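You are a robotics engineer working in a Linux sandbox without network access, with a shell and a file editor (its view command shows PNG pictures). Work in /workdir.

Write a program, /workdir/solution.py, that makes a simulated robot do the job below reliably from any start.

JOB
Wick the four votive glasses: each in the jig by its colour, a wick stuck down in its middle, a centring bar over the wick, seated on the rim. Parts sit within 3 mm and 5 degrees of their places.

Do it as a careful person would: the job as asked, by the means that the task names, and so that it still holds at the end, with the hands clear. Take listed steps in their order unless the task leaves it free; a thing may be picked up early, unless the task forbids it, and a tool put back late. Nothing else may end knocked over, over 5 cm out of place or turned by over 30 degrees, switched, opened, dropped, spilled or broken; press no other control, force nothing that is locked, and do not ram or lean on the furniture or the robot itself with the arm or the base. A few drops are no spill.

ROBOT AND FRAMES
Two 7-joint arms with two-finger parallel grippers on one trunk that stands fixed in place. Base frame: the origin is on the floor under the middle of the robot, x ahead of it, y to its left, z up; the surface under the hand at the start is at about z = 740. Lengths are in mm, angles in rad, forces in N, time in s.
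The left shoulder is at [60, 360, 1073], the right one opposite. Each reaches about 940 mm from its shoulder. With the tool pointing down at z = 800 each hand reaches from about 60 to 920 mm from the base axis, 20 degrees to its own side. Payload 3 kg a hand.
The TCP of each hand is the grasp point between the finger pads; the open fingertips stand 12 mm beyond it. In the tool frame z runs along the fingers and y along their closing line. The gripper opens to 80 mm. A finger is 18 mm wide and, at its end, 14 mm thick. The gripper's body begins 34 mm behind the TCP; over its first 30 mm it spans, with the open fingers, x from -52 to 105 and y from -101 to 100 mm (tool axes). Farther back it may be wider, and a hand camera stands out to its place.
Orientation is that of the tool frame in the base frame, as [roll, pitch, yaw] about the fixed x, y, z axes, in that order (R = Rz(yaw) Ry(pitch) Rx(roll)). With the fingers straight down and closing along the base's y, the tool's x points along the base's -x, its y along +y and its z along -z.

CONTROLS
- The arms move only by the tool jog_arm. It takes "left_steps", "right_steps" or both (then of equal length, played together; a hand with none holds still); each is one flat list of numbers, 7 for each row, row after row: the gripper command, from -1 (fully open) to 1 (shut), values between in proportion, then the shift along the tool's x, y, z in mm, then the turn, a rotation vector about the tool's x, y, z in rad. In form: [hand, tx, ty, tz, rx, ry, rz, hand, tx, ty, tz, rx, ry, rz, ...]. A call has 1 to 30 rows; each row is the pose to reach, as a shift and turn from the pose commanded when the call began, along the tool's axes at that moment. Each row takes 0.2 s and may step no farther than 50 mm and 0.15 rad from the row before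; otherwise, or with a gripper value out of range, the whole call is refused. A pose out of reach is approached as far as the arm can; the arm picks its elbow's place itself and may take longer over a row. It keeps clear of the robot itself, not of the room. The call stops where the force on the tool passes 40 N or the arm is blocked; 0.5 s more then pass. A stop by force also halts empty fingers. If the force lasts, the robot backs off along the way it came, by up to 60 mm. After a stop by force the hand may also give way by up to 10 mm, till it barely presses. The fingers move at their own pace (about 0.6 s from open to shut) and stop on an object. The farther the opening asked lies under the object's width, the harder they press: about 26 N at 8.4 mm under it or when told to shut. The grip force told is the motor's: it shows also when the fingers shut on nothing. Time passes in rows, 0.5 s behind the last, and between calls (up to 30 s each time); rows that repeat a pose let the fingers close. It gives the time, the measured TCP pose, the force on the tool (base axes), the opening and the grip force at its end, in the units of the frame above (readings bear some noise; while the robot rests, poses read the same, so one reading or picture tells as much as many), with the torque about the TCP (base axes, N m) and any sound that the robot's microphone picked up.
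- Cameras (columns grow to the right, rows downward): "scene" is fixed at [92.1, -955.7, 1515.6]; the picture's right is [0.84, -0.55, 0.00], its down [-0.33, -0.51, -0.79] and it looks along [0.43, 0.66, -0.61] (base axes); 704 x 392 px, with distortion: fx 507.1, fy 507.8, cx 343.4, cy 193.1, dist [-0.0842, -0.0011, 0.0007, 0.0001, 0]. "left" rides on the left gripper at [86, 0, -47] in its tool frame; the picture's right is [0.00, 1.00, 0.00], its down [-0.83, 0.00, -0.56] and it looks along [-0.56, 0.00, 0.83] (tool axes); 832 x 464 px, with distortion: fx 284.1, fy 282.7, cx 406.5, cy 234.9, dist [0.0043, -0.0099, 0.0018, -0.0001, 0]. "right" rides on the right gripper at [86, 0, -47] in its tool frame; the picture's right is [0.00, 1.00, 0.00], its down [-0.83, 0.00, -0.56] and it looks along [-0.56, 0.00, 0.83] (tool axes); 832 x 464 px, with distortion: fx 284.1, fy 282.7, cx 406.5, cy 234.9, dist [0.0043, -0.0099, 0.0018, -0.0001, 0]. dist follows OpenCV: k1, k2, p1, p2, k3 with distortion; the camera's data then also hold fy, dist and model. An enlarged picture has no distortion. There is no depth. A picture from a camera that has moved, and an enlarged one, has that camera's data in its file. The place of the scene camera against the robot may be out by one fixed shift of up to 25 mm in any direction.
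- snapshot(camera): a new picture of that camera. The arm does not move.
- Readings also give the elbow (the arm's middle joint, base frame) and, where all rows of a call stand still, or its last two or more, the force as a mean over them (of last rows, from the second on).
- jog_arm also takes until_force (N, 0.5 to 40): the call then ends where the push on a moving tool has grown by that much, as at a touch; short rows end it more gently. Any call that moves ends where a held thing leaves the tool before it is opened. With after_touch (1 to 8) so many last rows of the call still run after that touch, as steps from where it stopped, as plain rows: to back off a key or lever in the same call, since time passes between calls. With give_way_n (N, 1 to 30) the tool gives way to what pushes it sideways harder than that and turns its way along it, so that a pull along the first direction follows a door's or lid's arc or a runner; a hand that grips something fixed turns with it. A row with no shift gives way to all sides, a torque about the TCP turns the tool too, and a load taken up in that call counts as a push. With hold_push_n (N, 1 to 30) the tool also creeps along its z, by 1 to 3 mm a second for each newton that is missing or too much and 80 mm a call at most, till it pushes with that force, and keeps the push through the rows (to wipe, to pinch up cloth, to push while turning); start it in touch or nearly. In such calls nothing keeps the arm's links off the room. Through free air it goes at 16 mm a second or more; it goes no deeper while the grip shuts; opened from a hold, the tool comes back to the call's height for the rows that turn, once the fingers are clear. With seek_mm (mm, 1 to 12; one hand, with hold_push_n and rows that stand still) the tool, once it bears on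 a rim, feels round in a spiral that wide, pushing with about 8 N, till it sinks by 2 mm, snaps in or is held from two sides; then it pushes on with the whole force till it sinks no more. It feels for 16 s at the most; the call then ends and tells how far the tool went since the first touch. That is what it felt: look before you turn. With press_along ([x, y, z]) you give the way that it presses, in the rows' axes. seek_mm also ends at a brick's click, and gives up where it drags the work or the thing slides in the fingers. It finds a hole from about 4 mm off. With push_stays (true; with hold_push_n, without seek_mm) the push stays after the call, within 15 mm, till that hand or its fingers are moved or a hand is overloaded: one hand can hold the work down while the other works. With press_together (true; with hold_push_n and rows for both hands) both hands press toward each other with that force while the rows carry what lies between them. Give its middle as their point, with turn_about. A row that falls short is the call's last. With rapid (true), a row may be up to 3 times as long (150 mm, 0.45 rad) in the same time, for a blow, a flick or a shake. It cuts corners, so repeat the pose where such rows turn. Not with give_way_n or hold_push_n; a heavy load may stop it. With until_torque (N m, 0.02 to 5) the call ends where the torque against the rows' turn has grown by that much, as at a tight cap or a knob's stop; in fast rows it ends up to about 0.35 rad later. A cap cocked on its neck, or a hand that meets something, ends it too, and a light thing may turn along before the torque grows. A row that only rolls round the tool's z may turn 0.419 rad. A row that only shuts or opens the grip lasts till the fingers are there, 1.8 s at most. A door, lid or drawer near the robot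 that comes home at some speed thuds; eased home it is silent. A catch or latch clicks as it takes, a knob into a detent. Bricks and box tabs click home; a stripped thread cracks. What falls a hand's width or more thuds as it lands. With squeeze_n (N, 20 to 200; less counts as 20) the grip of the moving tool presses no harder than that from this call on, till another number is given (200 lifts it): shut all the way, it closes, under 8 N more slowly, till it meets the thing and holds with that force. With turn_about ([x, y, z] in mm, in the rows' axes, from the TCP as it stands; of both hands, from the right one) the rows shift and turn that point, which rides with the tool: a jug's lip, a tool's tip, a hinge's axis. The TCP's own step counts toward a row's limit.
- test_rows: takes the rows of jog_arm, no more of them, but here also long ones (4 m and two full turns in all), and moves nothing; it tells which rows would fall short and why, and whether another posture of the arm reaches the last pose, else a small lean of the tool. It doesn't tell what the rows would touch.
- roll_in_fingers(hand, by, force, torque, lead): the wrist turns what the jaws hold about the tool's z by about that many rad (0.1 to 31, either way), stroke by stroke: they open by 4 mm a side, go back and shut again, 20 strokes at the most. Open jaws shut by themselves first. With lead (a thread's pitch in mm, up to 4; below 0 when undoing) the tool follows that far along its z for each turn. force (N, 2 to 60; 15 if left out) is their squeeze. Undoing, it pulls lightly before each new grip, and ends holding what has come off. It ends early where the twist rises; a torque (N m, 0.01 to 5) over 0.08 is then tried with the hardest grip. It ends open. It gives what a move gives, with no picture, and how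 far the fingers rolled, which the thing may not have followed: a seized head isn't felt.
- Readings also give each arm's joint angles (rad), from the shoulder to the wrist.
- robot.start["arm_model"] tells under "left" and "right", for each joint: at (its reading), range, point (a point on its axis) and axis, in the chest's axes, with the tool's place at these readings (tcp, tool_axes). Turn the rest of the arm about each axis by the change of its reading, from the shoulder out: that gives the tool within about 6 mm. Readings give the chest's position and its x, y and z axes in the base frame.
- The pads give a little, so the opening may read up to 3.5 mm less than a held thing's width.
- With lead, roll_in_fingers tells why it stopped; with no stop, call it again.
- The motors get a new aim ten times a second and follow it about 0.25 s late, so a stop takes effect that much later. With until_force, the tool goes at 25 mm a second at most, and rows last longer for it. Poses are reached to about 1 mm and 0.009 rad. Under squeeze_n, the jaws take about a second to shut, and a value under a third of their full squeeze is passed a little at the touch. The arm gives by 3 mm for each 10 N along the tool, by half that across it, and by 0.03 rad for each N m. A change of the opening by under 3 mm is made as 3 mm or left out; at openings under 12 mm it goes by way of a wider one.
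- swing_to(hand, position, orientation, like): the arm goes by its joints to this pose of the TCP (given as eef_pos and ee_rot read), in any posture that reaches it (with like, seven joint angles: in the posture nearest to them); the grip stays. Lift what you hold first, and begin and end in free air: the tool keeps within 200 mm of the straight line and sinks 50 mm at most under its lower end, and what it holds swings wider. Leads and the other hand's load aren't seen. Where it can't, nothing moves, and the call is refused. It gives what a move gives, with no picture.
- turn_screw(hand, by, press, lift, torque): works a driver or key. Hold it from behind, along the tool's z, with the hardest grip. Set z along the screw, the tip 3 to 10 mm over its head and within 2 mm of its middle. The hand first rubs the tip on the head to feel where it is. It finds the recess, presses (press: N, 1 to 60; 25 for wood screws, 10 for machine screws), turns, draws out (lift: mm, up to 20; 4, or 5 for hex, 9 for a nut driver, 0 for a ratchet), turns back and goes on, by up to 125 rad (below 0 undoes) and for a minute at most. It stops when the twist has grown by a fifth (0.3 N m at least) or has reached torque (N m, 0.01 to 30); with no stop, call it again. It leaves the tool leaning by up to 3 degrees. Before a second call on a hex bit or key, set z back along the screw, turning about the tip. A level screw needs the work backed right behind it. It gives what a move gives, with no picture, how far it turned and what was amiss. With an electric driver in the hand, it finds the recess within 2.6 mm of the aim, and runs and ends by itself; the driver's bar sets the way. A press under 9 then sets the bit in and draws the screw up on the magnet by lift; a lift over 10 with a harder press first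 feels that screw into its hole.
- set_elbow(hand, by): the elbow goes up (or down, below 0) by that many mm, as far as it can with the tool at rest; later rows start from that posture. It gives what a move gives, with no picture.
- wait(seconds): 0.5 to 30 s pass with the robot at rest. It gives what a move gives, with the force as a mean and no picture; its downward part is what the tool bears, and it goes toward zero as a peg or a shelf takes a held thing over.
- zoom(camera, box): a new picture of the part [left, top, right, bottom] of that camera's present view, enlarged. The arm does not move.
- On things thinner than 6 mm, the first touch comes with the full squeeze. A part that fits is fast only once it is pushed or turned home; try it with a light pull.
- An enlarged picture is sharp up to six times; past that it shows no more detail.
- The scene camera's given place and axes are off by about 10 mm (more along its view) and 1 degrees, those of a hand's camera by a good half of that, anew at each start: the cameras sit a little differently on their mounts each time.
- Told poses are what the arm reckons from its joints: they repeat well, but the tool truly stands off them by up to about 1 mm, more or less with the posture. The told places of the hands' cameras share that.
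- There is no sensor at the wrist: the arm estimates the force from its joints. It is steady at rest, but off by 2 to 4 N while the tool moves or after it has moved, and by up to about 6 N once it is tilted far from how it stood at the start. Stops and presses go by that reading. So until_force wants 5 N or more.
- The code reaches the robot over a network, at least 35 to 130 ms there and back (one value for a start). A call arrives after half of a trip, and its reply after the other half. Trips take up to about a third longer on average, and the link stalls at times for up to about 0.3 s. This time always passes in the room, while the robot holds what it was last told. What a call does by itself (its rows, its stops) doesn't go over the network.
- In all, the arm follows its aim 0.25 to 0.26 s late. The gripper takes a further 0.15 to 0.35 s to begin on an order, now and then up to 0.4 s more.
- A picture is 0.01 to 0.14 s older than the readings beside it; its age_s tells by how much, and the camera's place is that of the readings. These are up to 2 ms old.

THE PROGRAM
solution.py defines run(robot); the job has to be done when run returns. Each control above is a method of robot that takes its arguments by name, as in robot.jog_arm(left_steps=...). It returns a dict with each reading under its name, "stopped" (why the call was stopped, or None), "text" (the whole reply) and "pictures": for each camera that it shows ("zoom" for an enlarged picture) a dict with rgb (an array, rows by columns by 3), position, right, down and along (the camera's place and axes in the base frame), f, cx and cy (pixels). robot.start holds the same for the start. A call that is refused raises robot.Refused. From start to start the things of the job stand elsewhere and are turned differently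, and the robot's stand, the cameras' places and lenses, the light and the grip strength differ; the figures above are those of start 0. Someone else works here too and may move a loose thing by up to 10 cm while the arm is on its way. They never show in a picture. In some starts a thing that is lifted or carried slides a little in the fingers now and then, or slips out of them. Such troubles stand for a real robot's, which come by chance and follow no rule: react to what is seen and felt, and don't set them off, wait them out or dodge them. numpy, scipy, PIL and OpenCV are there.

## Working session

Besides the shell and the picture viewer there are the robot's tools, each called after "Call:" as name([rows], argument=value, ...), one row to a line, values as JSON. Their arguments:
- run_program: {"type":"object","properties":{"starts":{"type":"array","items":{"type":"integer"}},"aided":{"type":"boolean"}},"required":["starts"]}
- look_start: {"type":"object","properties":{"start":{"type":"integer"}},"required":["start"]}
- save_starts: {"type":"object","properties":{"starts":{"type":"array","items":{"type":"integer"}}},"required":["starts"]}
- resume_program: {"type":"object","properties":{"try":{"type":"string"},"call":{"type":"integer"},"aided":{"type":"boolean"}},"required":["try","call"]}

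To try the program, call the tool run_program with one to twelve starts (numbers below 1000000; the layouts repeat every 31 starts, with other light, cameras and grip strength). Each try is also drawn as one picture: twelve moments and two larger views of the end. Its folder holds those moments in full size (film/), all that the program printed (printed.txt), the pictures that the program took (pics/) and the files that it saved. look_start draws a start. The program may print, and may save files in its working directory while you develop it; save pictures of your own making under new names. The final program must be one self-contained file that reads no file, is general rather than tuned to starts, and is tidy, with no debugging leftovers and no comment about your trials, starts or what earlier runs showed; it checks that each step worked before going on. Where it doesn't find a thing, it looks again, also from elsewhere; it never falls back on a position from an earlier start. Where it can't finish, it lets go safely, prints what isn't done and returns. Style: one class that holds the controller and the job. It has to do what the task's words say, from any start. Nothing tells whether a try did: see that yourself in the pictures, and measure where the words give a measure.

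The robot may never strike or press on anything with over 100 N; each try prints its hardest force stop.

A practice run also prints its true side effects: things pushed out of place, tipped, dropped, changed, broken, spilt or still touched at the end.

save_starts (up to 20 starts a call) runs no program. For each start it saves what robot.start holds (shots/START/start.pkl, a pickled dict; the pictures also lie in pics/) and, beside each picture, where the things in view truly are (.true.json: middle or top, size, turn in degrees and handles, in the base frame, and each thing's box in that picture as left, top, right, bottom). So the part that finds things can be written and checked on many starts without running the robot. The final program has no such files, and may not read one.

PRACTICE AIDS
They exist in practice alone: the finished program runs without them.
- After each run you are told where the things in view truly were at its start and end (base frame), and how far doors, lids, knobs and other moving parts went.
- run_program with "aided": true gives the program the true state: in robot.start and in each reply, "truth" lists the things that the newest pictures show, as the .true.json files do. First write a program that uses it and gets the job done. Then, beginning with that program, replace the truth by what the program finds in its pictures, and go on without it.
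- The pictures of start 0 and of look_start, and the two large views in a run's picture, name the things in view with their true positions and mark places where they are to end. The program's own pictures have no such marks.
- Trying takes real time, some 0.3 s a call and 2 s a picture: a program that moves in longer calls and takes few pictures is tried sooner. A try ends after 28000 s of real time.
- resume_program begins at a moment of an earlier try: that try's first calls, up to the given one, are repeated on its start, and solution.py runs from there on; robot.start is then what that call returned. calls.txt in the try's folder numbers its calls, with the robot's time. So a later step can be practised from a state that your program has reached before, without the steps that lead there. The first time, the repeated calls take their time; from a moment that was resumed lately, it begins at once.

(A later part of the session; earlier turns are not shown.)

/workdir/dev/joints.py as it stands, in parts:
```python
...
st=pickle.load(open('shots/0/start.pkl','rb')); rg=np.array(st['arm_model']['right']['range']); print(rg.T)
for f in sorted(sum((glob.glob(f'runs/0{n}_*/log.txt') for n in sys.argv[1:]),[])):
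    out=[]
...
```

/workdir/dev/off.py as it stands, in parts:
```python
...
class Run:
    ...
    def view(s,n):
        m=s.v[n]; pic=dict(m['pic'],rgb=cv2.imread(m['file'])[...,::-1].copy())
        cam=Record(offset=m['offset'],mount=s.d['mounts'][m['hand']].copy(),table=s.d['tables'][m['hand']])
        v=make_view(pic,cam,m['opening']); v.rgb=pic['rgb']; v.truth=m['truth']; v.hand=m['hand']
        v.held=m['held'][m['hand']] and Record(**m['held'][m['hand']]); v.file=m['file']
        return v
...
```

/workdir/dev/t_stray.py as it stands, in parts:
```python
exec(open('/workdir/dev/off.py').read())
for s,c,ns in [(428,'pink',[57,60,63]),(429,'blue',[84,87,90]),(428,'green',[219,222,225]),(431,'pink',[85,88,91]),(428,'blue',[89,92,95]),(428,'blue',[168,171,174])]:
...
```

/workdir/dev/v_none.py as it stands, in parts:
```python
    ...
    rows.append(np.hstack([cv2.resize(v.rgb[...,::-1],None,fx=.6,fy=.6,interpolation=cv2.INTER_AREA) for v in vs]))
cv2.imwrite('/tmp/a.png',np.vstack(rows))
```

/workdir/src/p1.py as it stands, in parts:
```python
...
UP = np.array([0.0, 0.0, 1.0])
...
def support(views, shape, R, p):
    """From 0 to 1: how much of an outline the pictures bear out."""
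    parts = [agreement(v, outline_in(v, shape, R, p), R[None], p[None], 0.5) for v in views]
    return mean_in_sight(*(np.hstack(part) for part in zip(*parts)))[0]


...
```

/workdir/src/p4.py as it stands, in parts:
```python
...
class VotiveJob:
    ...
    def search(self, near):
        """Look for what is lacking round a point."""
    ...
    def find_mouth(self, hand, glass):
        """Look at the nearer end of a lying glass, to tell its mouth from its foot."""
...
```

Call:
run_program(starts=[422,424,425,426,427,429,430,433,434,435,436,437], aided=true)

```text
start 422: the program ran to its end; ended at 327 s after 175 calls; force stops 0; side effects: none; picture: runs/026_start422/film.png
truly, at the start (base frame, mm): green votive glass middle [741.0, 220.0, 771.0], turned -64.0 degrees; votive wick middle [679.0, -405.0, 790.0], turned -77.0 degrees; centring bar middle [470.0, -425.0, 748.0], turned 23.0 degrees; pink votive glass middle [476.0, 30.0, 771.0], turned -152.0 degrees; votive wick middle [731.0, -392.0, 790.0], turned -77.0 degrees; centring bar middle [545.0, -527.0, 748.0], turned -71.0 degrees; blue votive glass middle [548.0, 207.0, 771.0], turned -39.0 degrees; votive wick middle [784.0, -380.0, 790.0], turned -77.0 degrees; centring bar middle [719.0, -510.0, 748.0], turned -68.0 degrees; yellow votive glass middle [723.0, 43.0, 771.0], turned 12.0 degrees; votive wick middle [837.0, -368.0, 790.0], turned -77.0 degrees; centring bar middle [883.0, -566.0, 748.0], turned -70.0 degrees
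truly, at the end (base frame, mm): green votive glass middle [621.0, -27.0, 779.0], turned -82.0 degrees; votive wick middle [679.0, -405.0, 790.0], turned -77.0 degrees; centring bar middle [470.0, -425.0, 748.0], turned 23.0 degrees; pink votive glass middle [621.0, -111.0, 779.0], turned -160.0 degrees; votive wick middle [731.0, -392.0, 790.0], turned -77.0 degrees; centring bar middle [545.0, -527.0, 748.0], turned -71.0 degrees; blue votive glass middle [621.0, -195.0, 779.0], turned -89.0 degrees; votive wick middle [784.0, -380.0, 790.0], turned -77.0 degrees; centring bar middle [719.0, -510.0, 748.0], turned -68.0 degrees; yellow votive glass middle [620.0, -279.0, 779.0], turned 1.0 degrees; votive wick middle [837.0, -368.0, 790.0], turned -77.0 degrees; centring bar middle [883.0, -566.0, 748.0], turned -70.0 degrees; leaflet middle [935.0, -47.0, 873.0], turned -86.0 degrees; release board middle [757.0, -386.0, 742.0], turned -77.0 degrees
Trying again: dropped pink.
Trying again: dropped yellow.
Trying again: dropped blue.
Trying again: dropped green.
Not done: yellow wick stuck down, yellow bar on the rim, blue wick stuck down, blue bar on the rim, pink wick stuck down, pink bar on the rim, green wick stuck down, green bar on the rim.

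start 424: the program ran to its end; ended at 428 s after 219 calls; force stops 0; side effects: none; picture: runs/026_start424/film.png
truly, at the start (base frame, mm): green votive glass middle [691.0, 216.0, 771.0], turned -8.0 degrees; votive wick middle [675.0, -331.0, 790.0], turned -93.0 degrees; centring bar middle [557.0, -407.0, 748.0], turned 115.0 degrees; pink votive glass middle [573.0, 133.0, 771.0], turned 143.0 degrees; votive wick middle [729.0, -334.0, 790.0], turned -93.0 degrees; centring bar middle [629.0, -593.0, 748.0], turned 13.0 degrees; blue votive glass middle [459.0, 246.0, 771.0], turned 40.0 degrees; votive wick middle [783.0, -338.0, 790.0], turned -93.0 degrees; centring bar middle [805.0, -500.0, 748.0], turned -123.0 degrees; yellow votive glass middle [698.0, 106.0, 771.0], turned 66.0 degrees; votive wick middle [837.0, -341.0, 790.0], turned -93.0 degrees; centring bar middle [727.0, -597.0, 748.0], turned -10.0 degrees
truly, at the end (base frame, mm): green votive glass middle [621.0, 23.0, 779.0], turned -28.0 degrees; votive wick middle [675.0, -331.0, 790.0], turned -93.0 degrees; centring bar middle [557.0, -407.0, 748.0], turned 115.0 degrees; pink votive glass middle [621.0, -61.0, 779.0], turned 95.0 degrees; votive wick middle [729.0, -334.0, 790.0], turned -93.0 degrees; centring bar middle [629.0, -593.0, 748.0], turned 13.0 degrees; blue votive glass middle [355.0, 154.0, 767.0], turned -14.0 degrees; votive wick middle [783.0, -338.0, 790.0], turned -93.0 degrees; centring bar middle [805.0, -500.0, 748.0], turned -123.0 degrees; yellow votive glass middle [621.0, -229.0, 779.0], turned 87.0 degrees; votive wick middle [837.0, -341.0, 790.0], turned -93.0 degrees; centring bar middle [727.0, -597.0, 748.0],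 turned -10.0 degrees
Trying again: dropped blue.
Trying again: dropped pink.
Trying again: dropped green.
Trying again: dropped yellow.
Trying again: no glass was found within reach.
Trying again: no glass was found within reach.
Trying again: no glass was found within reach.
Giving up: no glass was found within reach.
Not done: yellow wick stuck down, yellow bar on the rim, blue glass in the jig, blue wick stuck down, blue bar on the rim, pink wick stuck down, pink bar on the rim, green wick stuck down, green bar on the rim.

start 425: the program ran to its end; ended at 392 s after 204 calls; force stops 0; side effects: none; picture: runs/026_start425/film.png
truly, at the start (base frame, mm): green votive glass middle [789.0, 242.0, 771.0], turned -10.0 degrees; votive wick middle [708.0, -419.0, 790.0], turned -84.0 degrees; centring bar middle [562.0, -411.0, 748.0], turned -173.0 degrees; pink votive glass middle [533.0, 64.0, 771.0], turned -66.0 degrees; votive wick middle [762.0, -413.0, 790.0], turned -84.0 degrees; centring bar middle [507.0, -553.0, 748.0], turned -57.0 degrees; blue votive glass middle [573.0, 154.0, 771.0], turned -29.0 degrees; votive wick middle [816.0, -407.0, 790.0], turned -84.0 degrees; centring bar middle [811.0, -528.0, 748.0], turned -97.0 degrees; yellow votive glass middle [762.0, 36.0, 771.0], turned 161.0 degrees; votive wick middle [869.0, -401.0, 790.0], turned -84.0 degrees; centring bar middle [672.0, -508.0, 748.0], turned -122.0 degrees
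truly, at the end (base frame, mm): green votive glass middle [620.0, -27.0, 779.0], turned -32.0 degrees; votive wick middle [708.0, -419.0, 790.0], turned -84.0 degrees; centring bar middle [562.0, -411.0, 748.0], turned -173.0 degrees; pink votive glass middle [621.0, -111.0, 779.0], turned -83.0 degrees; votive wick middle [762.0, -413.0, 790.0], turned -84.0 degrees; centring bar middle [507.0, -553.0, 748.0], turned -57.0 degrees; blue votive glass middle [621.0, -196.0, 779.0], turned -111.0 degrees; votive wick middle [816.0, -407.0, 790.0], turned -84.0 degrees; centring bar middle [811.0, -528.0, 748.0], turned -97.0 degrees; yellow votive glass middle [810.0, -186.0, 771.0], turned 66.0 degrees; votive wick middle [869.0, -401.0, 790.0], turned -84.0 degrees; centring bar middle [672.0, -508.0, 748.0], turned -122.0 degrees; leaflet middle [943.0, -109.0, 873.0], turned -96.0 degrees; release board middle [788.0, -410.0, 742.0], turned -84.0 degrees
Trying again: dropped pink.
Trying again: dropped blue.
Trying again: dropped green.
Trying again: dropped yellow.
Trying again: a glass is no longer where it was seen.
Trying again: a glass is no longer where it was seen.
Trying again: a glass is no longer where it was seen.
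Giving up: a glass is no longer where it was seen.
Not done: yellow glass in the jig, yellow wick stuck down, yellow bar on the rim, blue wick stuck down, blue bar on the rim, pink wick stuck down, pink bar on the rim, green wick stuck down, green bar on the rim.

start 426: the program ran to its end; ended at 346 s after 171 calls; force stops 0; side effects: none; picture: runs/026_start426/film.png
truly, at the start (base frame, mm): green votive glass middle [684.0, 254.0, 771.0], turned 45.0 degrees; votive wick middle [629.0, -353.0, 790.0], turned -87.0 degrees; centring bar middle [514.0, -364.0, 748.0], turned -95.0 degrees; pink votive glass middle [519.0, 44.0, 771.0], turned 148.0 degrees; votive wick middle [683.0, -351.0, 790.0], turned -87.0 degrees; centring bar middle [641.0, -536.0, 748.0], turned -112.0 degrees; blue votive glass middle [460.0, 306.0, 771.0], turned -12.0 degrees; votive wick middle [737.0, -348.0, 790.0], turned -87.0 degrees; centring bar middle [718.0, -444.0, 748.0], turned -94.0 degrees; yellow votive glass middle [768.0, 163.0, 771.0], turned -73.0 degrees; votive wick middle [791.0, -346.0, 790.0], turned -87.0 degrees; centring bar middle [791.0, -503.0, 748.0], turned 48.0 degrees; release board middle [709.0, -350.0, 742.0], turned -87.0 degrees
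truly, at the end (base frame, mm): 
Trying again: dropped pink.
Trying again: the pink glass does not sit in its pocket.
Trying again: a glass is no longer where it was seen.
Trying again: a glass is no longer where it was seen.
Trying again: a glass is no longer where it was seen.
Giving up: a glass is no longer where it was seen.
Not done: yellow glass in the jig, yellow wick stuck down, yellow bar on the rim, blue glass in the jig, blue wick stuck down, blue bar on the rim, pink glass in the jig, pink wick stuck down, pink bar on the rim, green glass in the jig, green wick stuck down, green bar on the rim.

start 427: the program ran to its end; ended at 355 s after 185 calls; force stops 0; side effects: none; picture: runs/026_start427/film.png
truly, at the start (base frame, mm): green votive glass middle [767.0, 32.0, 771.0], turned -55.0 degrees; votive wick middle [604.0, -571.0, 790.0], turned -87.0 degrees; centring bar middle [667.0, -748.0, 748.0], turned 109.0 degrees; pink votive glass middle [633.0, 18.0, 771.0], turned -57.0 degrees; votive wick middle [658.0, -569.0, 790.0], turned -87.0 degrees; centring bar middle [849.0, -569.0, 748.0], turned -124.0 degrees; blue votive glass middle [757.0, 125.0, 771.0], turned -29.0 degrees; votive wick middle [712.0, -566.0, 790.0], turned -87.0 degrees; centring bar middle [735.0, -713.0, 748.0], turned -106.0 degrees; yellow votive glass middle [740.0, -83.0, 771.0], turned 15.0 degrees; votive wick middle [766.0, -564.0, 790.0], turned -87.0 degrees; centring bar middle [816.0, -786.0, 748.0], turned 47.0 degrees; release board middle [684.0, -567.0, 742.0], turned -87.0 degrees
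truly, at the end (base frame, mm): green votive glass middle [721.0, -177.0, 779.0], turned -27.0 degrees; votive wick middle [604.0, -571.0, 790.0], turned -87.0 degrees; pink votive glass middle [721.0, -262.0, 779.0], turned -66.0 degrees; votive wick middle [658.0, -569.0, 790.0], turned -87.0 degrees; centring bar middle [849.0, -569.0, 748.0], turned -124.0 degrees; blue votive glass middle [721.0, -346.0, 779.0], turned -67.0 degrees; votive wick middle [712.0, -566.0, 790.0], turned -87.0 degrees; centring bar middle [735.0, -713.0, 748.0], turned -106.0 degrees; yellow votive glass middle [720.0, -430.0, 779.0], turned -15.0 degrees; votive wick middle [766.0, -564.0, 790.0], turned -87.0 degrees; centring bar middle [816.0, -786.0, 748.0], turned 47.0 degrees; release board middle [684.0, -567.0, 742.0], turned -87.0 degrees; leaflet middle [997.0, -204.0, 873.0], turned -100.0 degrees
Trying again: dropped pink.
Trying again: dropped yellow.
Trying again: dropped green.
Trying again: dropped blue.
Not done: yellow wick stuck down, yellow bar on the rim, blue wick stuck down, blue bar on the rim, pink wick stuck down, pink bar on the rim, green wick stuck down, green bar on the rim.

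start 429: the program ran to its end; ended at 332 s after 181 calls; force stops 0; side effects: none; picture: runs/026_start429/film.png
truly, at the start (base frame, mm): green votive glass middle [720.0, 123.0, 771.0], turned 27.0 degrees; votive wick middle [600.0, -573.0, 790.0], turned -90.0 degrees; centring bar middle [447.0, -584.0, 748.0], turned -5.0 degrees; pink votive glass middle [431.0, -66.0, 771.0], turned -33.0 degrees; votive wick middle [654.0, -573.0, 790.0], turned -90.0 degrees; centring bar middle [632.0, -658.0, 748.0], turned -4.0 degrees; blue votive glass middle [550.0, -36.0, 771.0], turned -80.0 degrees; votive wick middle [708.0, -573.0, 790.0], turned -90.0 degrees; centring bar middle [731.0, -667.0, 748.0], turned -94.0 degrees; yellow votive glass middle [641.0, -4.0, 771.0], turned 3.0 degrees; votive wick middle [762.0, -573.0, 790.0], turned -90.0 degrees; centring bar middle [851.0, -753.0, 748.0], turned 51.0 degrees; leaflet middle [823.0, -307.0, 873.0], turned -91.0 degrees; release board middle [680.0, -573.0, 742.0], turned -90.0 degrees; top right drawer middle [725.0, 628.0, 778.0], slid to 0.0 (shut 0.0, open 475.0); dial middle [840.0, 650.0, 958.0], turned to 0.0 degrees (shut 0.0, open 355.0)
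truly, at the end (base frame, mm): green votive glass middle [620.0, -177.0, 779.0], turned -76.0 degrees; votive wick middle [600.0, -573.0, 790.0], turned -90.0 degrees; centring bar middle [447.0, -584.0, 748.0], turned -5.0 degrees; pink votive glass middle [621.0, -261.0, 779.0], turned -64.0 degrees; votive wick middle [654.0, -573.0, 790.0], turned -90.0 degrees; centring bar middle [632.0, -658.0, 748.0], turned -4.0 degrees; blue votive glass middle [620.0, -345.0, 779.0], turned -129.0 degrees; votive wick middle [708.0, -573.0, 790.0], turned -90.0 degrees; centring bar middle [731.0, -667.0, 748.0], turned -94.0 degrees; yellow votive glass middle [621.0, -429.0, 779.0], turned -19.0 degrees; votive wick middle [762.0, -573.0, 790.0], turned -90.0 degrees; centring bar middle [851.0, -753.0, 748.0], turned 51.0 degrees; leaflet middle [823.0, -307.0, 873.0], turned -91.0 degrees; release board middle [680.0, -573.0, 742.0], turned -90.0 degrees
truly, parts that move: top right drawer slides from 0 (shut) to 475 (open) mm: 0 at the start, 0 to 0 on the way, 0 at the end; dial turns from 0 (shut) to 355 (open) degrees: 0 at the start, 0 to 0 on the way, 0 at the end
Trying again: dropped pink.
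Trying again: dropped blue.
Trying again: dropped yellow.
Trying again: dropped green.
Not done: yellow wick stuck down, yellow bar on the rim, blue wick stuck down, blue bar on the rim, pink wick stuck down, pink bar on the rim, green wick stuck down, green bar on the rim.

start 430: the program ran to its end; ended at 333 s after 180 calls; force stops 0; side effects: none; picture: runs/026_start430/film.png
truly, at the start (base frame, mm): green votive glass middle [890.0, 46.0, 771.0], turned 38.0 degrees; votive wick middle [686.0, -585.0, 790.0], turned -83.0 degrees; centring bar middle [443.0, -499.0, 748.0], turned -57.0 degrees; pink votive glass middle [539.0, -40.0, 771.0], turned -11.0 degrees; votive wick middle [740.0, -578.0, 790.0], turned -83.0 degrees; centring bar middle [637.0, -722.0, 748.0], turned -123.0 degrees; blue votive glass middle [678.0, 70.0, 771.0], turned 27.0 degrees; votive wick middle [793.0, -572.0, 790.0], turned -83.0 degrees; centring bar middle [623.0, -620.0, 748.0], turned -96.0 degrees; yellow votive glass middle [659.0, -47.0, 771.0], turned -167.0 degrees; votive wick middle [847.0, -565.0, 790.0], turned -83.0 degrees; centring bar middle [686.0, -816.0, 748.0], turned -35.0 degrees; leaflet middle [898.0, -246.0, 873.0], turned -90.0 degrees; release board middle [766.0, -575.0, 742.0], turned -83.0 degrees
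truly, at the end (base frame, mm): green votive glass middle [620.0, -177.0, 779.0], turned -12.0 degrees; votive wick middle [686.0, -585.0, 790.0], turned -83.0 degrees; centring bar middle [443.0, -499.0, 748.0], turned -57.0 degrees; pink votive glass middle [621.0, -261.0, 779.0], turned -107.0 degrees; votive wick middle [740.0, -578.0, 790.0], turned -83.0 degrees; centring bar middle [637.0, -722.0, 748.0], turned -123.0 degrees; blue votive glass middle [621.0, -345.0, 779.0], turned 28.0 degrees; votive wick middle [793.0, -572.0, 790.0], turned -83.0 degrees; centring bar middle [623.0, -620.0, 748.0], turned -96.0 degrees; yellow votive glass middle [620.0, -429.0, 779.0], turned 156.0 degrees; votive wick middle [847.0, -565.0, 790.0], turned -83.0 degrees; centring bar middle [686.0, -816.0, 748.0], turned -35.0 degrees; leaflet middle [898.0, -246.0, 873.0], turned -90.0 degrees; release board middle [766.0, -575.0, 742.0], turned -83.0 degrees
Trying again: dropped pink.
Trying again: dropped yellow.
Trying again: dropped blue.
Trying again: dropped green.
Not done: yellow wick stuck down, yellow bar on the rim, blue wick stuck down, blue bar on the rim, pink wick stuck down, pink bar on the rim, green wick stuck down, green bar on the rim.

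start 433: the program ran to its end; ended at 427 s after 222 calls; force stops 0; side effects: none; picture: runs/026_start433/film.png
truly, at the start (base frame, mm): green votive glass middle [695.0, 102.0, 771.0], turned 136.0 degrees; votive wick middle [696.0, -468.0, 790.0], turned -84.0 degrees; centring bar middle [574.0, -455.0, 748.0], turned 170.0 degrees; pink votive glass middle [432.0, -113.0, 771.0], turned 112.0 degrees; votive wick middle [750.0, -463.0, 790.0], turned -84.0 degrees; centring bar middle [533.0, -603.0, 748.0], turned -82.0 degrees; blue votive glass middle [594.0, 189.0, 771.0], turned -131.0 degrees; votive wick middle [803.0, -457.0, 790.0], turned -84.0 degrees; centring bar middle [630.0, -548.0, 748.0], turned -92.0 degrees; yellow votive glass middle [705.0, -54.0, 771.0], turned 77.0 degrees; votive wick middle [857.0, -451.0, 790.0], turned -84.0 degrees; centring bar middle [720.0, -583.0, 748.0], turned 174.0 degrees; leaflet middle [908.0, -151.0, 873.0], turned -74.0 degrees; release board middle [776.0, -460.0, 742.0], turned -84.0 degrees
truly, at the end (base frame, mm): green votive glass middle [621.0, -77.0, 779.0], turned 123.0 degrees; votive wick middle [696.0, -468.0, 790.0], turned -84.0 degrees; centring bar middle [574.0, -455.0, 748.0], turned 170.0 degrees; pink votive glass middle [620.0, -161.0, 779.0], turned 104.0 degrees; votive wick middle [750.0, -463.0, 790.0], turned -84.0 degrees; centring bar middle [533.0, -603.0, 748.0], turned -82.0 degrees; blue votive glass middle [620.0, -245.0, 779.0], turned 149.0 degrees; votive wick middle [803.0, -457.0, 790.0], turned -84.0 degrees; centring bar middle [630.0, -548.0, 748.0], turned -92.0 degrees; yellow votive glass middle [773.0, -299.0, 767.0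], turned -99.0 degrees; votive wick middle [857.0, -451.0, 790.0], turned -84.0 degrees; centring bar middle [720.0, -583.0, 748.0], turned 174.0 degrees; release board middle [776.0, -460.0, 742.0], turned -84.0 degrees; leaflet middle [911.0, -150.0, 873.0], turned -74.0 degrees
Trying again: dropped pink.
Trying again: dropped green.
Trying again: dropped yellow.
Trying again: dropped blue.
Trying again: no glass was found within reach.
Trying again: no glass was found within reach.
Trying again: no glass was found within reach.
Giving up: no glass was found within reach.
Not done: yellow glass in the jig, yellow wick stuck down, yellow bar on the rim, blue wick stuck down, blue bar on the rim, pink wick stuck down, pink bar on the rim, green wick stuck down, green bar on the rim.

start 434: the program ran to its end; ended at 292 s after 162 calls; force stops 0; side effects: none; picture: runs/026_start434/film.png
truly, at the start (base frame, mm): green votive glass middle [735.0, 197.0, 771.0], turned 124.0 degrees; votive wick middle [611.0, -497.0, 790.0], turned -85.0 degrees; centring bar middle [513.0, -551.0, 748.0], turned 163.0 degrees; pink votive glass middle [381.0, -34.0, 771.0], turned 179.0 degrees; votive wick middle [665.0, -492.0, 790.0], turned -85.0 degrees; centring bar middle [606.0, -615.0, 748.0], turned 128.0 degrees; blue votive glass middle [500.0, 80.0, 771.0], turned 16.0 degrees; votive wick middle [719.0, -488.0, 790.0], turned -85.0 degrees; centring bar middle [782.0, -607.0, 748.0], turned -122.0 degrees; yellow votive glass middle [757.0, 45.0, 771.0], turned 43.0 degrees; votive wick middle [772.0, -483.0, 790.0], turned -85.0 degrees; centring bar middle [782.0, -680.0, 748.0], turned -159.0 degrees
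truly, at the end (base frame, mm): green votive glass middle [621.0, -127.0, 779.0], turned 97.0 degrees; votive wick middle [611.0, -497.0, 790.0], turned -85.0 degrees; centring bar middle [513.0, -551.0, 748.0], turned 163.0 degrees; pink votive glass middle [620.0, -211.0, 779.0], turned 145.0 degrees; votive wick middle [665.0, -492.0, 790.0], turned -85.0 degrees; centring bar middle [606.0, -615.0, 748.0], turned 128.0 degrees; blue votive glass middle [621.0, -295.0, 779.0], turned -13.0 degrees; votive wick middle [719.0, -488.0, 790.0], turned -85.0 degrees; centring bar middle [782.0, -607.0, 748.0], turned -122.0 degrees; yellow votive glass middle [621.0, -379.0, 779.0], turned 20.0 degrees; votive wick middle [772.0, -483.0, 790.0], turned -85.0 degrees; centring bar middle [782.0, -680.0, 748.0], turned -159.0 degrees; release board middle [691.0, -490.0, 742.0], turned -85.0 degrees; leaflet middle [927.0, -328.0, 873.0], turned -92.0 degrees
Trying again: dropped pink.
Trying again: dropped blue.
Trying again: dropped green.
Trying again: dropped yellow.
Not done: yellow wick stuck down, yellow bar on the rim, blue wick stuck down, blue bar on the rim, pink wick stuck down, pink bar on the rim, green wick stuck down, green bar on the rim.

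start 435: the program ran to its end; ended at 378 s after 210 calls; force stops 0; side effects: none; picture: runs/026_start435/film.png
truly, at the start (base frame, mm): green votive glass middle [549.0, 232.0, 771.0], turned 51.0 degrees; votive wick middle [579.0, -472.0, 790.0], turned -73.0 degrees; centring bar middle [679.0, -700.0, 748.0], turned 73.0 degrees; pink votive glass middle [525.0, 29.0, 771.0], turned -106.0 degrees; votive wick middle [631.0, -456.0, 790.0], turned -73.0 degrees; centring bar middle [643.0, -613.0, 748.0], turned -57.0 degrees; blue votive glass middle [524.0, 129.0, 771.0], turned 72.0 degrees; votive wick middle [682.0, -440.0, 790.0], turned -73.0 degrees; centring bar middle [820.0, -518.0, 748.0], turned -74.0 degrees; yellow votive glass middle [697.0, 75.0, 771.0], turned 55.0 degrees; votive wick middle [734.0, -425.0, 790.0], turned -73.0 degrees; centring bar middle [764.0, -648.0, 748.0], turned 71.0 degrees; leaflet middle [912.0, -118.0, 873.0], turned -103.0 degrees; release board middle [656.0, -448.0, 742.0], turned -73.0 degrees
truly, at the end (base frame, mm): green votive glass middle [621.0, -77.0, 779.0], turned 38.0 degrees; votive wick middle [579.0, -472.0, 790.0], turned -73.0 degrees; centring bar middle [679.0, -700.0, 748.0], turned 73.0 degrees; pink votive glass middle [621.0, -161.0, 779.0], turned -120.0 degrees; votive wick middle [631.0, -456.0, 790.0], turned -73.0 degrees; centring bar middle [643.0, -613.0, 748.0], turned -57.0 degrees; blue votive glass middle [621.0, -245.0, 779.0], turned 20.0 degrees; votive wick middle [682.0, -440.0, 790.0], turned -73.0 degrees; centring bar middle [820.0, -518.0, 748.0], turned -74.0 degrees; yellow votive glass middle [621.0, -329.0, 779.0], turned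 94.0 degrees; votive wick middle [734.0, -425.0, 790.0], turned -73.0 degrees; centring bar middle [764.0, -648.0, 748.0], turned 71.0 degrees; release board middle [656.0, -448.0, 742.0], turned -73.0 degrees; leaflet middle [912.0, -118.0, 873.0], turned -103.0 degrees
Trying again: dropped pink.
Trying again: dropped green.
Trying again: dropped yellow.
Trying again: the left arm did not get there (stopped in row 4 (left hand): the held thing left the tool; the commanded pose is now the measured one).
Not done: yellow wick stuck down, yellow bar on the rim, blue wick stuck down, blue bar on the rim, pink wick stuck down, pink bar on the rim, green wick stuck down, green bar on the rim.

start 436: the program ran to its end; ended at 435 s after 238 calls; force stops 0; side effects: none; picture: runs/026_start436/film.png
truly, at the start (base frame, mm): green votive glass middle [775.0, 129.0, 771.0], turned -121.0 degrees; votive wick middle [502.0, -450.0, 790.0], turned -119.0 degrees; centring bar middle [445.0, -645.0, 748.0], turned -92.0 degrees; pink votive glass middle [508.0, -106.0, 771.0], turned 47.0 degrees; votive wick middle [549.0, -476.0, 790.0], turned -119.0 degrees; centring bar middle [628.0, -637.0, 748.0], turned -12.0 degrees; blue votive glass middle [524.0, 2.0, 771.0], turned 166.0 degrees; votive wick middle [596.0, -503.0, 790.0], turned -119.0 degrees; centring bar middle [707.0, -647.0, 748.0], turned -92.0 degrees; yellow votive glass middle [756.0, -54.0, 771.0], turned 69.0 degrees; votive wick middle [643.0, -529.0, 790.0], turned -119.0 degrees; centring bar middle [790.0, -563.0, 748.0], turned -166.0 degrees; release board middle [571.0, -489.0, 742.0], turned -119.0 degrees; leaflet middle [932.0, -297.0, 873.0], turned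 -83.0 degrees
truly, at the end (base frame, mm): green votive glass middle [621.0, -127.0, 779.0], turned 143.0 degrees; votive wick middle [502.0, -450.0, 790.0], turned -119.0 degrees; centring bar middle [445.0, -645.0, 748.0], turned -92.0 degrees; pink votive glass middle [621.0, -211.0, 779.0], turned -111.0 degrees; votive wick middle [549.0, -476.0, 790.0], turned -119.0 degrees; centring bar middle [628.0, -637.0, 748.0], turned -12.0 degrees; blue votive glass middle [621.0, -295.0, 779.0], turned 45.0 degrees; votive wick middle [596.0, -503.0, 790.0], turned -119.0 degrees; centring bar middle [707.0, -647.0, 748.0], turned -92.0 degrees; yellow votive glass middle [621.0, -380.0, 779.0], turned 64.0 degrees; votive wick middle [643.0, -529.0, 790.0], turned -119.0 degrees; centring bar middle [790.0, -563.0, 748.0], turned -166.0 degrees; leaflet middle [932.0, -297.0, 873.0], turned -83.0 degrees; release board middle [571.0, -489.0, 742.0], turned -119.0 degrees
Trying again: dropped pink.
Trying again: dropped blue.
Trying again: dropped yellow.
Trying again: dropped green.
Not done: yellow wick stuck down, yellow bar on the rim, blue wick stuck down, blue bar on the rim, pink wick stuck down, pink bar on the rim, green wick stuck down, green bar on the rim.

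start 437: the program ran to its end; ended at 320 s after 174 calls; force stops 0; side effects: none; picture: runs/026_start437/film.png
truly, at the start (base frame, mm): green votive glass middle [652.0, 290.0, 771.0], turned 54.0 degrees; votive wick middle [539.0, -403.0, 790.0], turned -91.0 degrees; centring bar middle [563.0, -485.0, 748.0], turned 151.0 degrees; pink votive glass middle [547.0, 53.0, 771.0], turned -77.0 degrees; votive wick middle [593.0, -403.0, 790.0], turned -91.0 degrees; centring bar middle [615.0, -575.0, 748.0], turned -86.0 degrees; blue votive glass middle [569.0, 196.0, 771.0], turned 178.0 degrees; votive wick middle [647.0, -404.0, 790.0], turned -91.0 degrees; centring bar middle [664.0, -529.0, 748.0], turned 105.0 degrees; yellow votive glass middle [710.0, 166.0, 771.0], turned -66.0 degrees; votive wick middle [701.0, -405.0, 790.0], turned -91.0 degrees; centring bar middle [779.0, -490.0, 748.0], turned -169.0 degrees
truly, at the end (base frame, mm): green votive glass middle [671.0, -27.0, 779.0], turned -11.0 degrees; votive wick middle [539.0, -403.0, 790.0], turned -91.0 degrees; centring bar middle [563.0, -485.0, 748.0], turned 151.0 degrees; pink votive glass middle [671.0, -111.0, 779.0], turned -94.0 degrees; votive wick middle [593.0, -403.0, 790.0], turned -91.0 degrees; centring bar middle [615.0, -575.0, 748.0], turned -86.0 degrees; blue votive glass middle [671.0, -195.0, 779.0], turned 98.0 degrees; votive wick middle [647.0, -404.0, 790.0], turned -91.0 degrees; centring bar middle [664.0, -529.0, 748.0], turned 105.0 degrees; yellow votive glass middle [671.0, -279.0, 779.0], turned -87.0 degrees; votive wick middle [701.0, -405.0, 790.0], turned -91.0 degrees; centring bar middle [779.0, -490.0, 748.0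], turned -169.0 degrees; release board middle [619.0, -404.0, 742.0], turned -91.0 degrees; leaflet middle [951.0, -94.0, 873.0], turned -92.0 degrees
Trying again: dropped pink.
Trying again: dropped green.
Trying again: dropped blue.
Trying again: dropped yellow.
Not done: yellow wick stuck down, yellow bar on the rim, blue wick stuck down, blue bar on the rim, pink wick stuck down, pink bar on the rim, green wick stuck down, green bar on the rim.
```

```bash
cd /workdir; grep -h "fit find_mouth" runs/026_start*/log.txt /dev/null -H | cut -c10-200; grep -H "'hand'" runs/026*/log.txt | cut -c10-420 | head -3; grep -c "'hand'" runs/026*/log.txt | tr '\n' ' '; grep -B2 -A8 "SETBACK.*left the tool" runs/026_start435/log.txt | cut -c1-260; grep -E "STRAY|SETBACK|fit sight" runs/026_start425/log.txt | tail -9 | cut -c1-200
cat > dev/v_mouth.py <<'E'
exec(open('/workdir/dev/off.py').read())
import re
ims=[]
for d in sorted(glob.glob(f'runs/0{sys.argv[1]}_*')):
    s=d.split('start')[1]; r=Run(sys.argv[1],s)
    for l in open(r.dir+'/log.txt'):
        m=re.match(r'\[(\d+) .*fit find_mouth.*sup (\S+)',l)
        if m:
            im=cv2.imread(r.v[int(m[1])]['file']); o=cv2.resize(im,(375,210),interpolation=cv2.INTER_AREA); cv2.putText(o,f'{s} {m[1]} {m[2]}',(5,20),0,0.6,(0,0,255),2); ims.append(o)
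while len(ims)%4: ims.append(ims[0]*0)
cv2.imwrite('/tmp/a.png',np.vstack([np.hstack(ims[i:i+4]) for i in range(0,len(ims),4)]))
E
python3 dev/v_mouth.py 26
```

```text
start424/log.txt:[71 124.1s r213]  fit find_mouth rim x [-2.65 -1.11 -2.02 -0.    0.01] p [361.74 183.14 767.27] tilt 89.7 yaw 76.6 sup 0.48 ERR [-0.48 -1.01  0.44] truetilt 90
start424/log.txt:[188 362.4s r624]  fit find_mouth rim x [ 0.75 -0.39  0.24  0.01 -0.  ] p [348.54 124.19 767.07] tilt 90.0 yaw 76.0 sup 0.95 ERR [0.91 0.3  0.06] truetilt 90
start424/log.txt:[203 394.3s r666]  fit find_mouth rim x [ 0.54 -0.2   0.23  0.01 -0.  ] p [348.32 124.13 767.18] tilt 90.0 yaw 75.8 sup 0.95 ERR [0.71 0.23 0.16] truetilt 90
start424/log.txt:[218 426.0s r707]  fit find_mouth rim x [ 0.51 -0.36  0.5   0.01 -0.  ] p [348.45 124.01 767.16] tilt 90.1 yaw 75.9 sup 0.95 ERR [0.82 0.12 0.12] truetilt 90
start427/log.txt:[118 222.0s r390]  fit find_mouth rim x [-0.88  3.45 -2.84  0.03 -0.01] p [619.95  -7.87 765.21] tilt 90.8 yaw -92.9 sup 0.44 ERR [-1.1   4.15 -2.21] truetilt 90
start429/log.txt:[153 279.2s r471]  fit find_mouth rim x [ 0.07  5.61 -5.16 -0.01  0.  ] p [636.76  -8.51 763.69] tilt 89.9 yaw 87.5 sup 0.48 ERR [-0.79  6.53 -3.27] truetilt 90
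start433/log.txt:[146 272.8s r438]  fit find_mouth rim x [ 4.52 -0.74 -4.07  0.01 -0.  ] p [ 809.77 -305.54  763.85] tilt 90.2 yaw 170.6 sup 0.48 ERR [ 6.17 -1.57 -3.25] truetilt 90
start433/log.txt:[193 367.3s r582]  fit find_mouth rim x [ 5.37 -0.76 -4.28  0.   -0.  ] p [ 810.09 -305.33  763.68] tilt 90.2 yaw 170.8 sup 0.47 ERR [ 6.49 -1.39 -3.4 ] truetilt 90
start433/log.txt:[207 396.0s r626]  fit find_mouth rim x [ 5.13 -0.6  -3.75  0.   -0.  ] p [ 809.85 -305.31  763.94] tilt 90.2 yaw 170.8 sup 0.48 ERR [ 6.25 -1.37 -3.16] truetilt 90
start433/log.txt:[221 425.2s r664]  fit find_mouth rim x [ 5.12 -0.81 -4.37  0.   -0.  ] p [ 809.89 -305.48  763.44] tilt 90.1 yaw 170.8 sup 0.47 ERR [ 6.29 -1.53 -3.59] truetilt 90
start435/log.txt:[126 237.1s r394]  fit find_mouth rim x [ 2.6   3.13 -3.94 -0.   -0.  ] p [779.18  59.08 763.35] tilt 90.1 yaw -139.8 sup 0.53 ERR [ 3.51  4.07 -3.73] truetilt 90
start436/log.txt:[130 238.4s r398]  fit find_mouth rim x [ 0.61  1.28 -2.01  0.05 -0.  ] p [497.17 -99.85 767.16] tilt 90.1 yaw 178.7 sup 0.92 ERR [ 0.17 -0.88  0.1 ] truetilt 90
start436/log.txt:[213 393.3s r622]  fit find_mouth rim x [ 0.83  0.01 -3.59  0.    0.02] p [605.27  25.6  764.88] tilt 88.8 yaw 89.4 sup 0.48 ERR [ 0.98 -0.39 -1.46] truetilt 90
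start422/log.txt:[152 280.9s r454]   jog left 0 {'hand': 'left', 'position': [390, 370, 1060], 'orientation': [3.142, 0.0, -3.141], 'like': [0.133, -0.012, 0.065, 2.183, 0.0, 0.97, 0.197]} [389.7, 370.2, 1060.6] F [0.7, -0.1, 0.9] w 65.9 0.0 q [-0.05 -0.69  0.02  2.73  0.02  1.1  -0.05]
start424/log.txt:[40 60.3s r90]   jog right 0 {'hand': 'right', 'position': [390, -500, 1060], 'orientation': [-3.141, 0.0, -3.141], 'like': [-0.559, -0.374, 0.003, 2.494, 0.002, 1.023, -0.557]} [390.1, -500.0, 1059.9] F [-1.4, -1.6, -2.7] w 80.1 0.1 q [-0.41 -0.58  0.01  2.66  0.    1.06 -0.41]
start424/log.txt:[85 154.0s r246]   jog right 0 {'hand': 'right', 'position': [390, -500, 1060], 'orientation': [-3.141, 0.0, -3.141], 'like': [-0.559, -0.374, 0.003, 2.494, 0.002, 1.023, -0.557]} [389.9, -500.1, 1060.3] F [-1.9, -2.2, -0.3] w 80.1 0.0 q [-0.41 -0.58  0.01  2.66  0.01  1.06 -0.41]
runs/026_start422/log.txt:1 runs/026_start424/log.txt:3 runs/026_start425/log.txt:1 runs/026_start426/log.txt:1 runs/026_start427/log.txt:2 runs/026_start429/log.txt:1 runs/026_start430/log.txt:0 runs/026_start433/log.txt:1 runs/026_start434/log.txt:0 runs/026_start435/log.txt:1 runs/026_start436/log.txt:1 runs/026_start437/log.txt:0 [164 302.7s r482] DROP 5
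[165 304.0s r484]   jog left 8  [517.6, 99.2, 815.4] F [-0.5, 0.1, 1.2] w 43.7 0.0 q [ 2.62 -0.75 -2.14  2.21 -1.    0.75  0.38] MSG stopped in row 4 (left hand): the held thing left the tool; the commanded pose is now the measured one
[165 304.0s r484] SETBACK set_aside the left arm did not get there (stopped in row 4 (left hand): the held thing left the tool; the commanded pose is now the measured one)
[165 304.0s r484] > recover the left arm did not get there (stopped in row 4 (left hand): the held thing left the tool; the commanded pose is now the measured one)
[166 305.2s r485]   jog left 3  [517.7, 98.8, 855.4] F [0.7, 1.3, 1.1] w 65.7 0.1 q [ 2.53 -0.69 -2.03  2.24 -0.91  0.8   0.33]
[166 305.2s r485] > survey
[167 306.8s r487]   jog left 5  [517.6, 98.7, 1039.6] F [1.2, 0.1, 0.5] w 65.7 0.1 q [ 2.11 -0.53 -1.47  2.15 -0.58  1.13  0.14]
[168 311.1s r492]   jog left 0 {'hand': 'left', 'position': [390, 370, 1060], 'orientation': [-3.142, 0.0, -3.14], 'like': [0.091, -0.281, 0.106, 2.545, 0.038, 0.878, 0.169]} [390.3, 369.4, 1059.8] F [-0.8, 0.2, 2.3] w 65.7 0.1 q [-0.05 -0.69  0.02  2.74  0.02
[169 312.9s r494]   jog left 6  [406.7, 130.1, 1078.0] F [1.4, 2.1, 0.5] w 79.7 0.0 q [ 0.15 -0.44  0.41  2.47  0.19  1.09  0.44]
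[170 314.7s r495]   jog left 6  [410.0, 90.7, 1080.0] F [-1.5, 0.3, 3.1] w 79.7 0.1 q [ 0.16 -0.36  0.46  2.39  0.18  1.08  0.51]
[172 316.6s r499]   jog left 5  [610.4, 110.4, 1039.5] F [-1.3, 3.0, 1.2] w 79.7 0.0 q [ 0.05  0.21  0.4   1.9  -0.09  1.05  0.49]
[174 320.5s r522] STRAY yellow [168, 171, 174] (array([ 809.43, -186.2 ,  767.74]), 'tilt 0') true ([810.0, -186.0, 771.0], 180) cpu 10.5
[177 334.3s r535]  fit sight glass x [2.72 0.83] p [ 812.15 -185.37  736.74] tilt 0.0 yaw 0.0 sup 0.46 ERR [ 2.15  0.63 -3.26] truetilt 180
[177 334.3s r535] SETBACK pick a glass is no longer where it was seen
[187 348.9s r562] STRAY yellow [181, 184, 187] (array([ 809.21, -186.35,  768.05]), 'tilt 0') true ([810.0, -186.0, 771.0], 180) cpu 10.2
[190 362.4s r573]  fit sight glass x [0.59 0.74] p [ 809.8  -185.61  737.05] tilt 0.0 yaw 0.0 sup 0.46 ERR [-0.2   0.39 -2.95] truetilt 180
[190 362.4s r573] SETBACK pick a glass is no longer where it was seen
[200 376.8s r599] STRAY yellow [194, 197, 200] (array([ 809.58, -186.06,  767.73]), 'tilt 0') true ([810.0, -186.0, 771.0], 180) cpu 10.4
[203 390.7s r610]  fit sight glass x [2.82 1.28] p [ 812.4  -184.78  736.73] tilt 0.0 yaw 0.0 sup 0.49 ERR [ 2.4   1.22 -3.27] truetilt 180
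[203 390.7s r610] SETBACK pick a glass is no longer where it was seen
```

View /tmp/a.png

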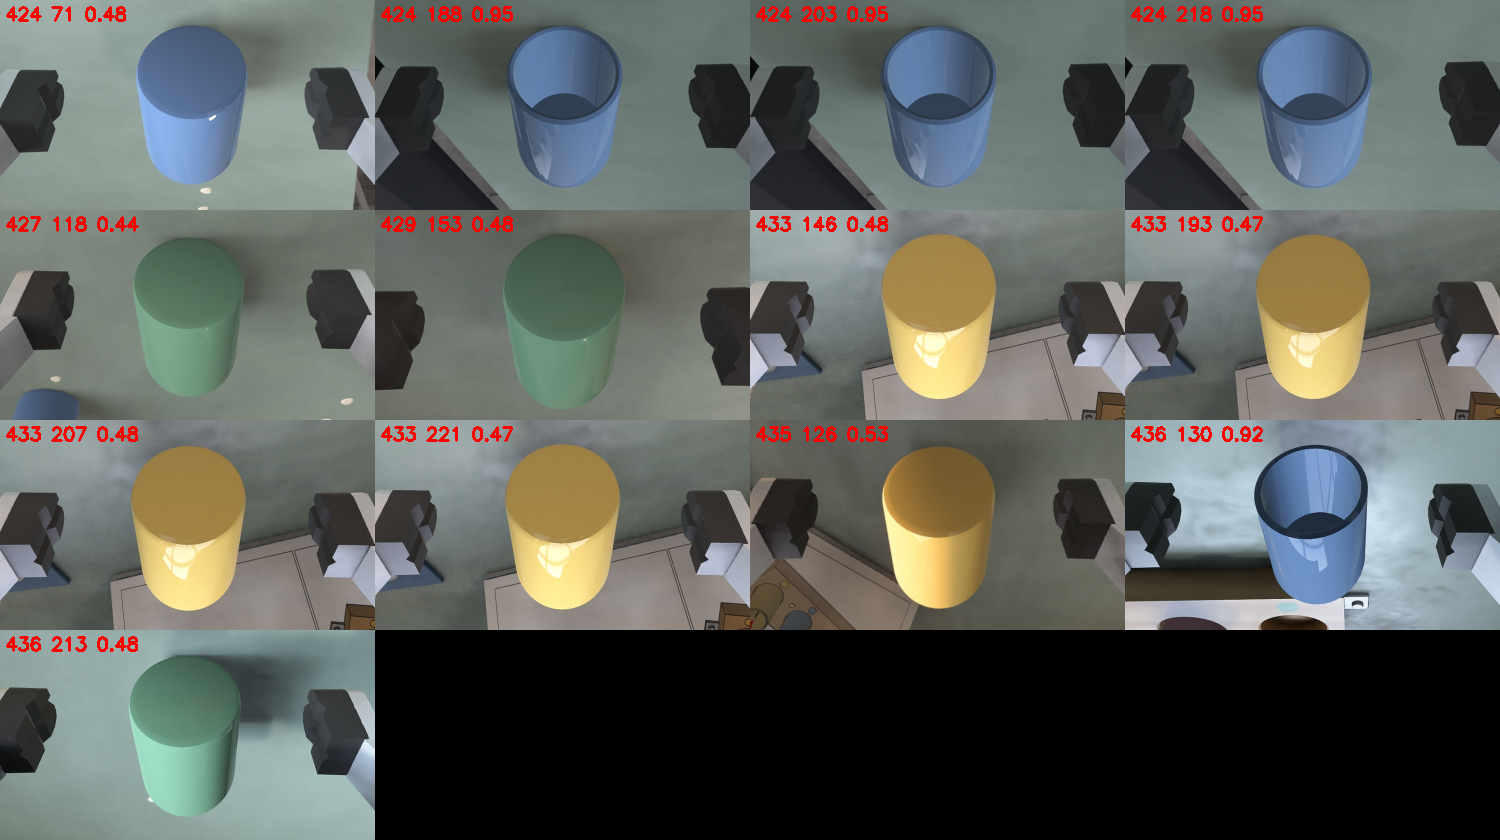

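```bash
cd /workdir; cat > dev/t_down.py <<'E'
exec(open('/workdir/dev/off.py').read())
import re
out={0:[],180:[]}
for d in sorted(glob.glob('runs/02[56]_*')):
    n,s=d[5:8],d.split('start')[1]; r=Run(n,s)
    for l in open(r.dir+'/log.txt'):
        m=re.search(r"STRAY (\w+) (\[.*?\]) \(array\(\[(.*?)\]\), 'tilt 0'\) true (.*) cpu",l)
        if m:
            vs=[r.view(k) for k in eval(m[2])]; c=np.array(eval(m[3])); T=eval(m[4]); t=T[1] if T else 180
            out[180 if t>90 else 0].append(round(float(support(vs,rim_outline,np.eye(3),c-31*UP)),2))
for k in out: print(k,sorted(out[k]))
E
python3 dev/t_down.py; grep -h "fit sight_rim" runs/02[0156]*/log.txt | grep -o "sup [0-9.]*" | sort | uniq -c | awk '{printf "%s:%s ",$3,$1}'; echo;  grep -h "fit sight glass.*truetilt 0" runs/02[0156]*/log.txt | grep -o "sup [0-9.]*" | sort | uniq -c | awk '{printf "%s:%s ",$3,$1}'
```

```text
0 [0.78, 0.79, 0.79, 0.79, 0.79, 0.8, 0.8, 0.81, 0.81, 0.81, 0.81, 0.81, 0.82, 0.83, 0.83, 0.83, 0.83, 0.83, 0.84, 0.84, 0.84, 0.84, 0.84, 0.84, 0.85, 0.85, 0.85, 0.85, 0.85, 0.85, 0.85, 0.85, 0.85, 0.86, 0.86, 0.86, 0.86, 0.87, 0.87, 0.87, 0.87, 0.87, 0.87, 0.88, 0.88, 0.88, 0.88, 0.88, 0.89, 0.89, 0.89, 0.89, 0.89, 0.89, 0.89, 0.89, 0.89, 0.89, 0.9, 0.9, 0.91, 0.91, 0.91, 0.91, 0.91, 0.92, 0.93]
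180 [0.53, 0.55, 0.59, 0.6, 0.61, 0.61, 0.61, 0.63, 0.63, 0.63, 0.63, 0.63, 0.64, 0.64, 0.66, 0.66, 0.67, 0.68, 0.69, 0.78]
0.32:1 0.38:1 0.39:2 0.60:1 0.62:1 0.65:1 0.68:1 0.69:1 0.70:3 0.71:1 0.72:7 0.73:7 0.74:8 0.75:5 0.76:6 0.77:4 0.78:3 0.79:5 0.80:6 0.81:9 0.82:4 0.83:6 0.84:10 0.85:15 0.86:8 0.87:9 0.88:13 0.89:16 0.90:9 0.91:23 0.92:24 0.93:22 0.94:43 0.95:33 0.96:32 0.97:7 
:1 0.02:1 0.03:4 0.05:2 0.07:1 0.11:2 0.12:1 0.13:1 0.51:1 0.53:1 0.57:1 0.58:1 0.67:1 0.68:1 0.70:2 0.71:2 0.73:1 0.74:3 0.75:2 0.76:1 0.77:1 0.80:2 0.81:2 0.82:5 0.83:5 0.84:4 0.85:7 0.86:14 0.87:21 0.88:21 0.89:22 0.90:21 0.91:19 0.92:31 0.93:28 0.94:37 0.95:41 0.96:23 0.97:14 0.98:1 
```

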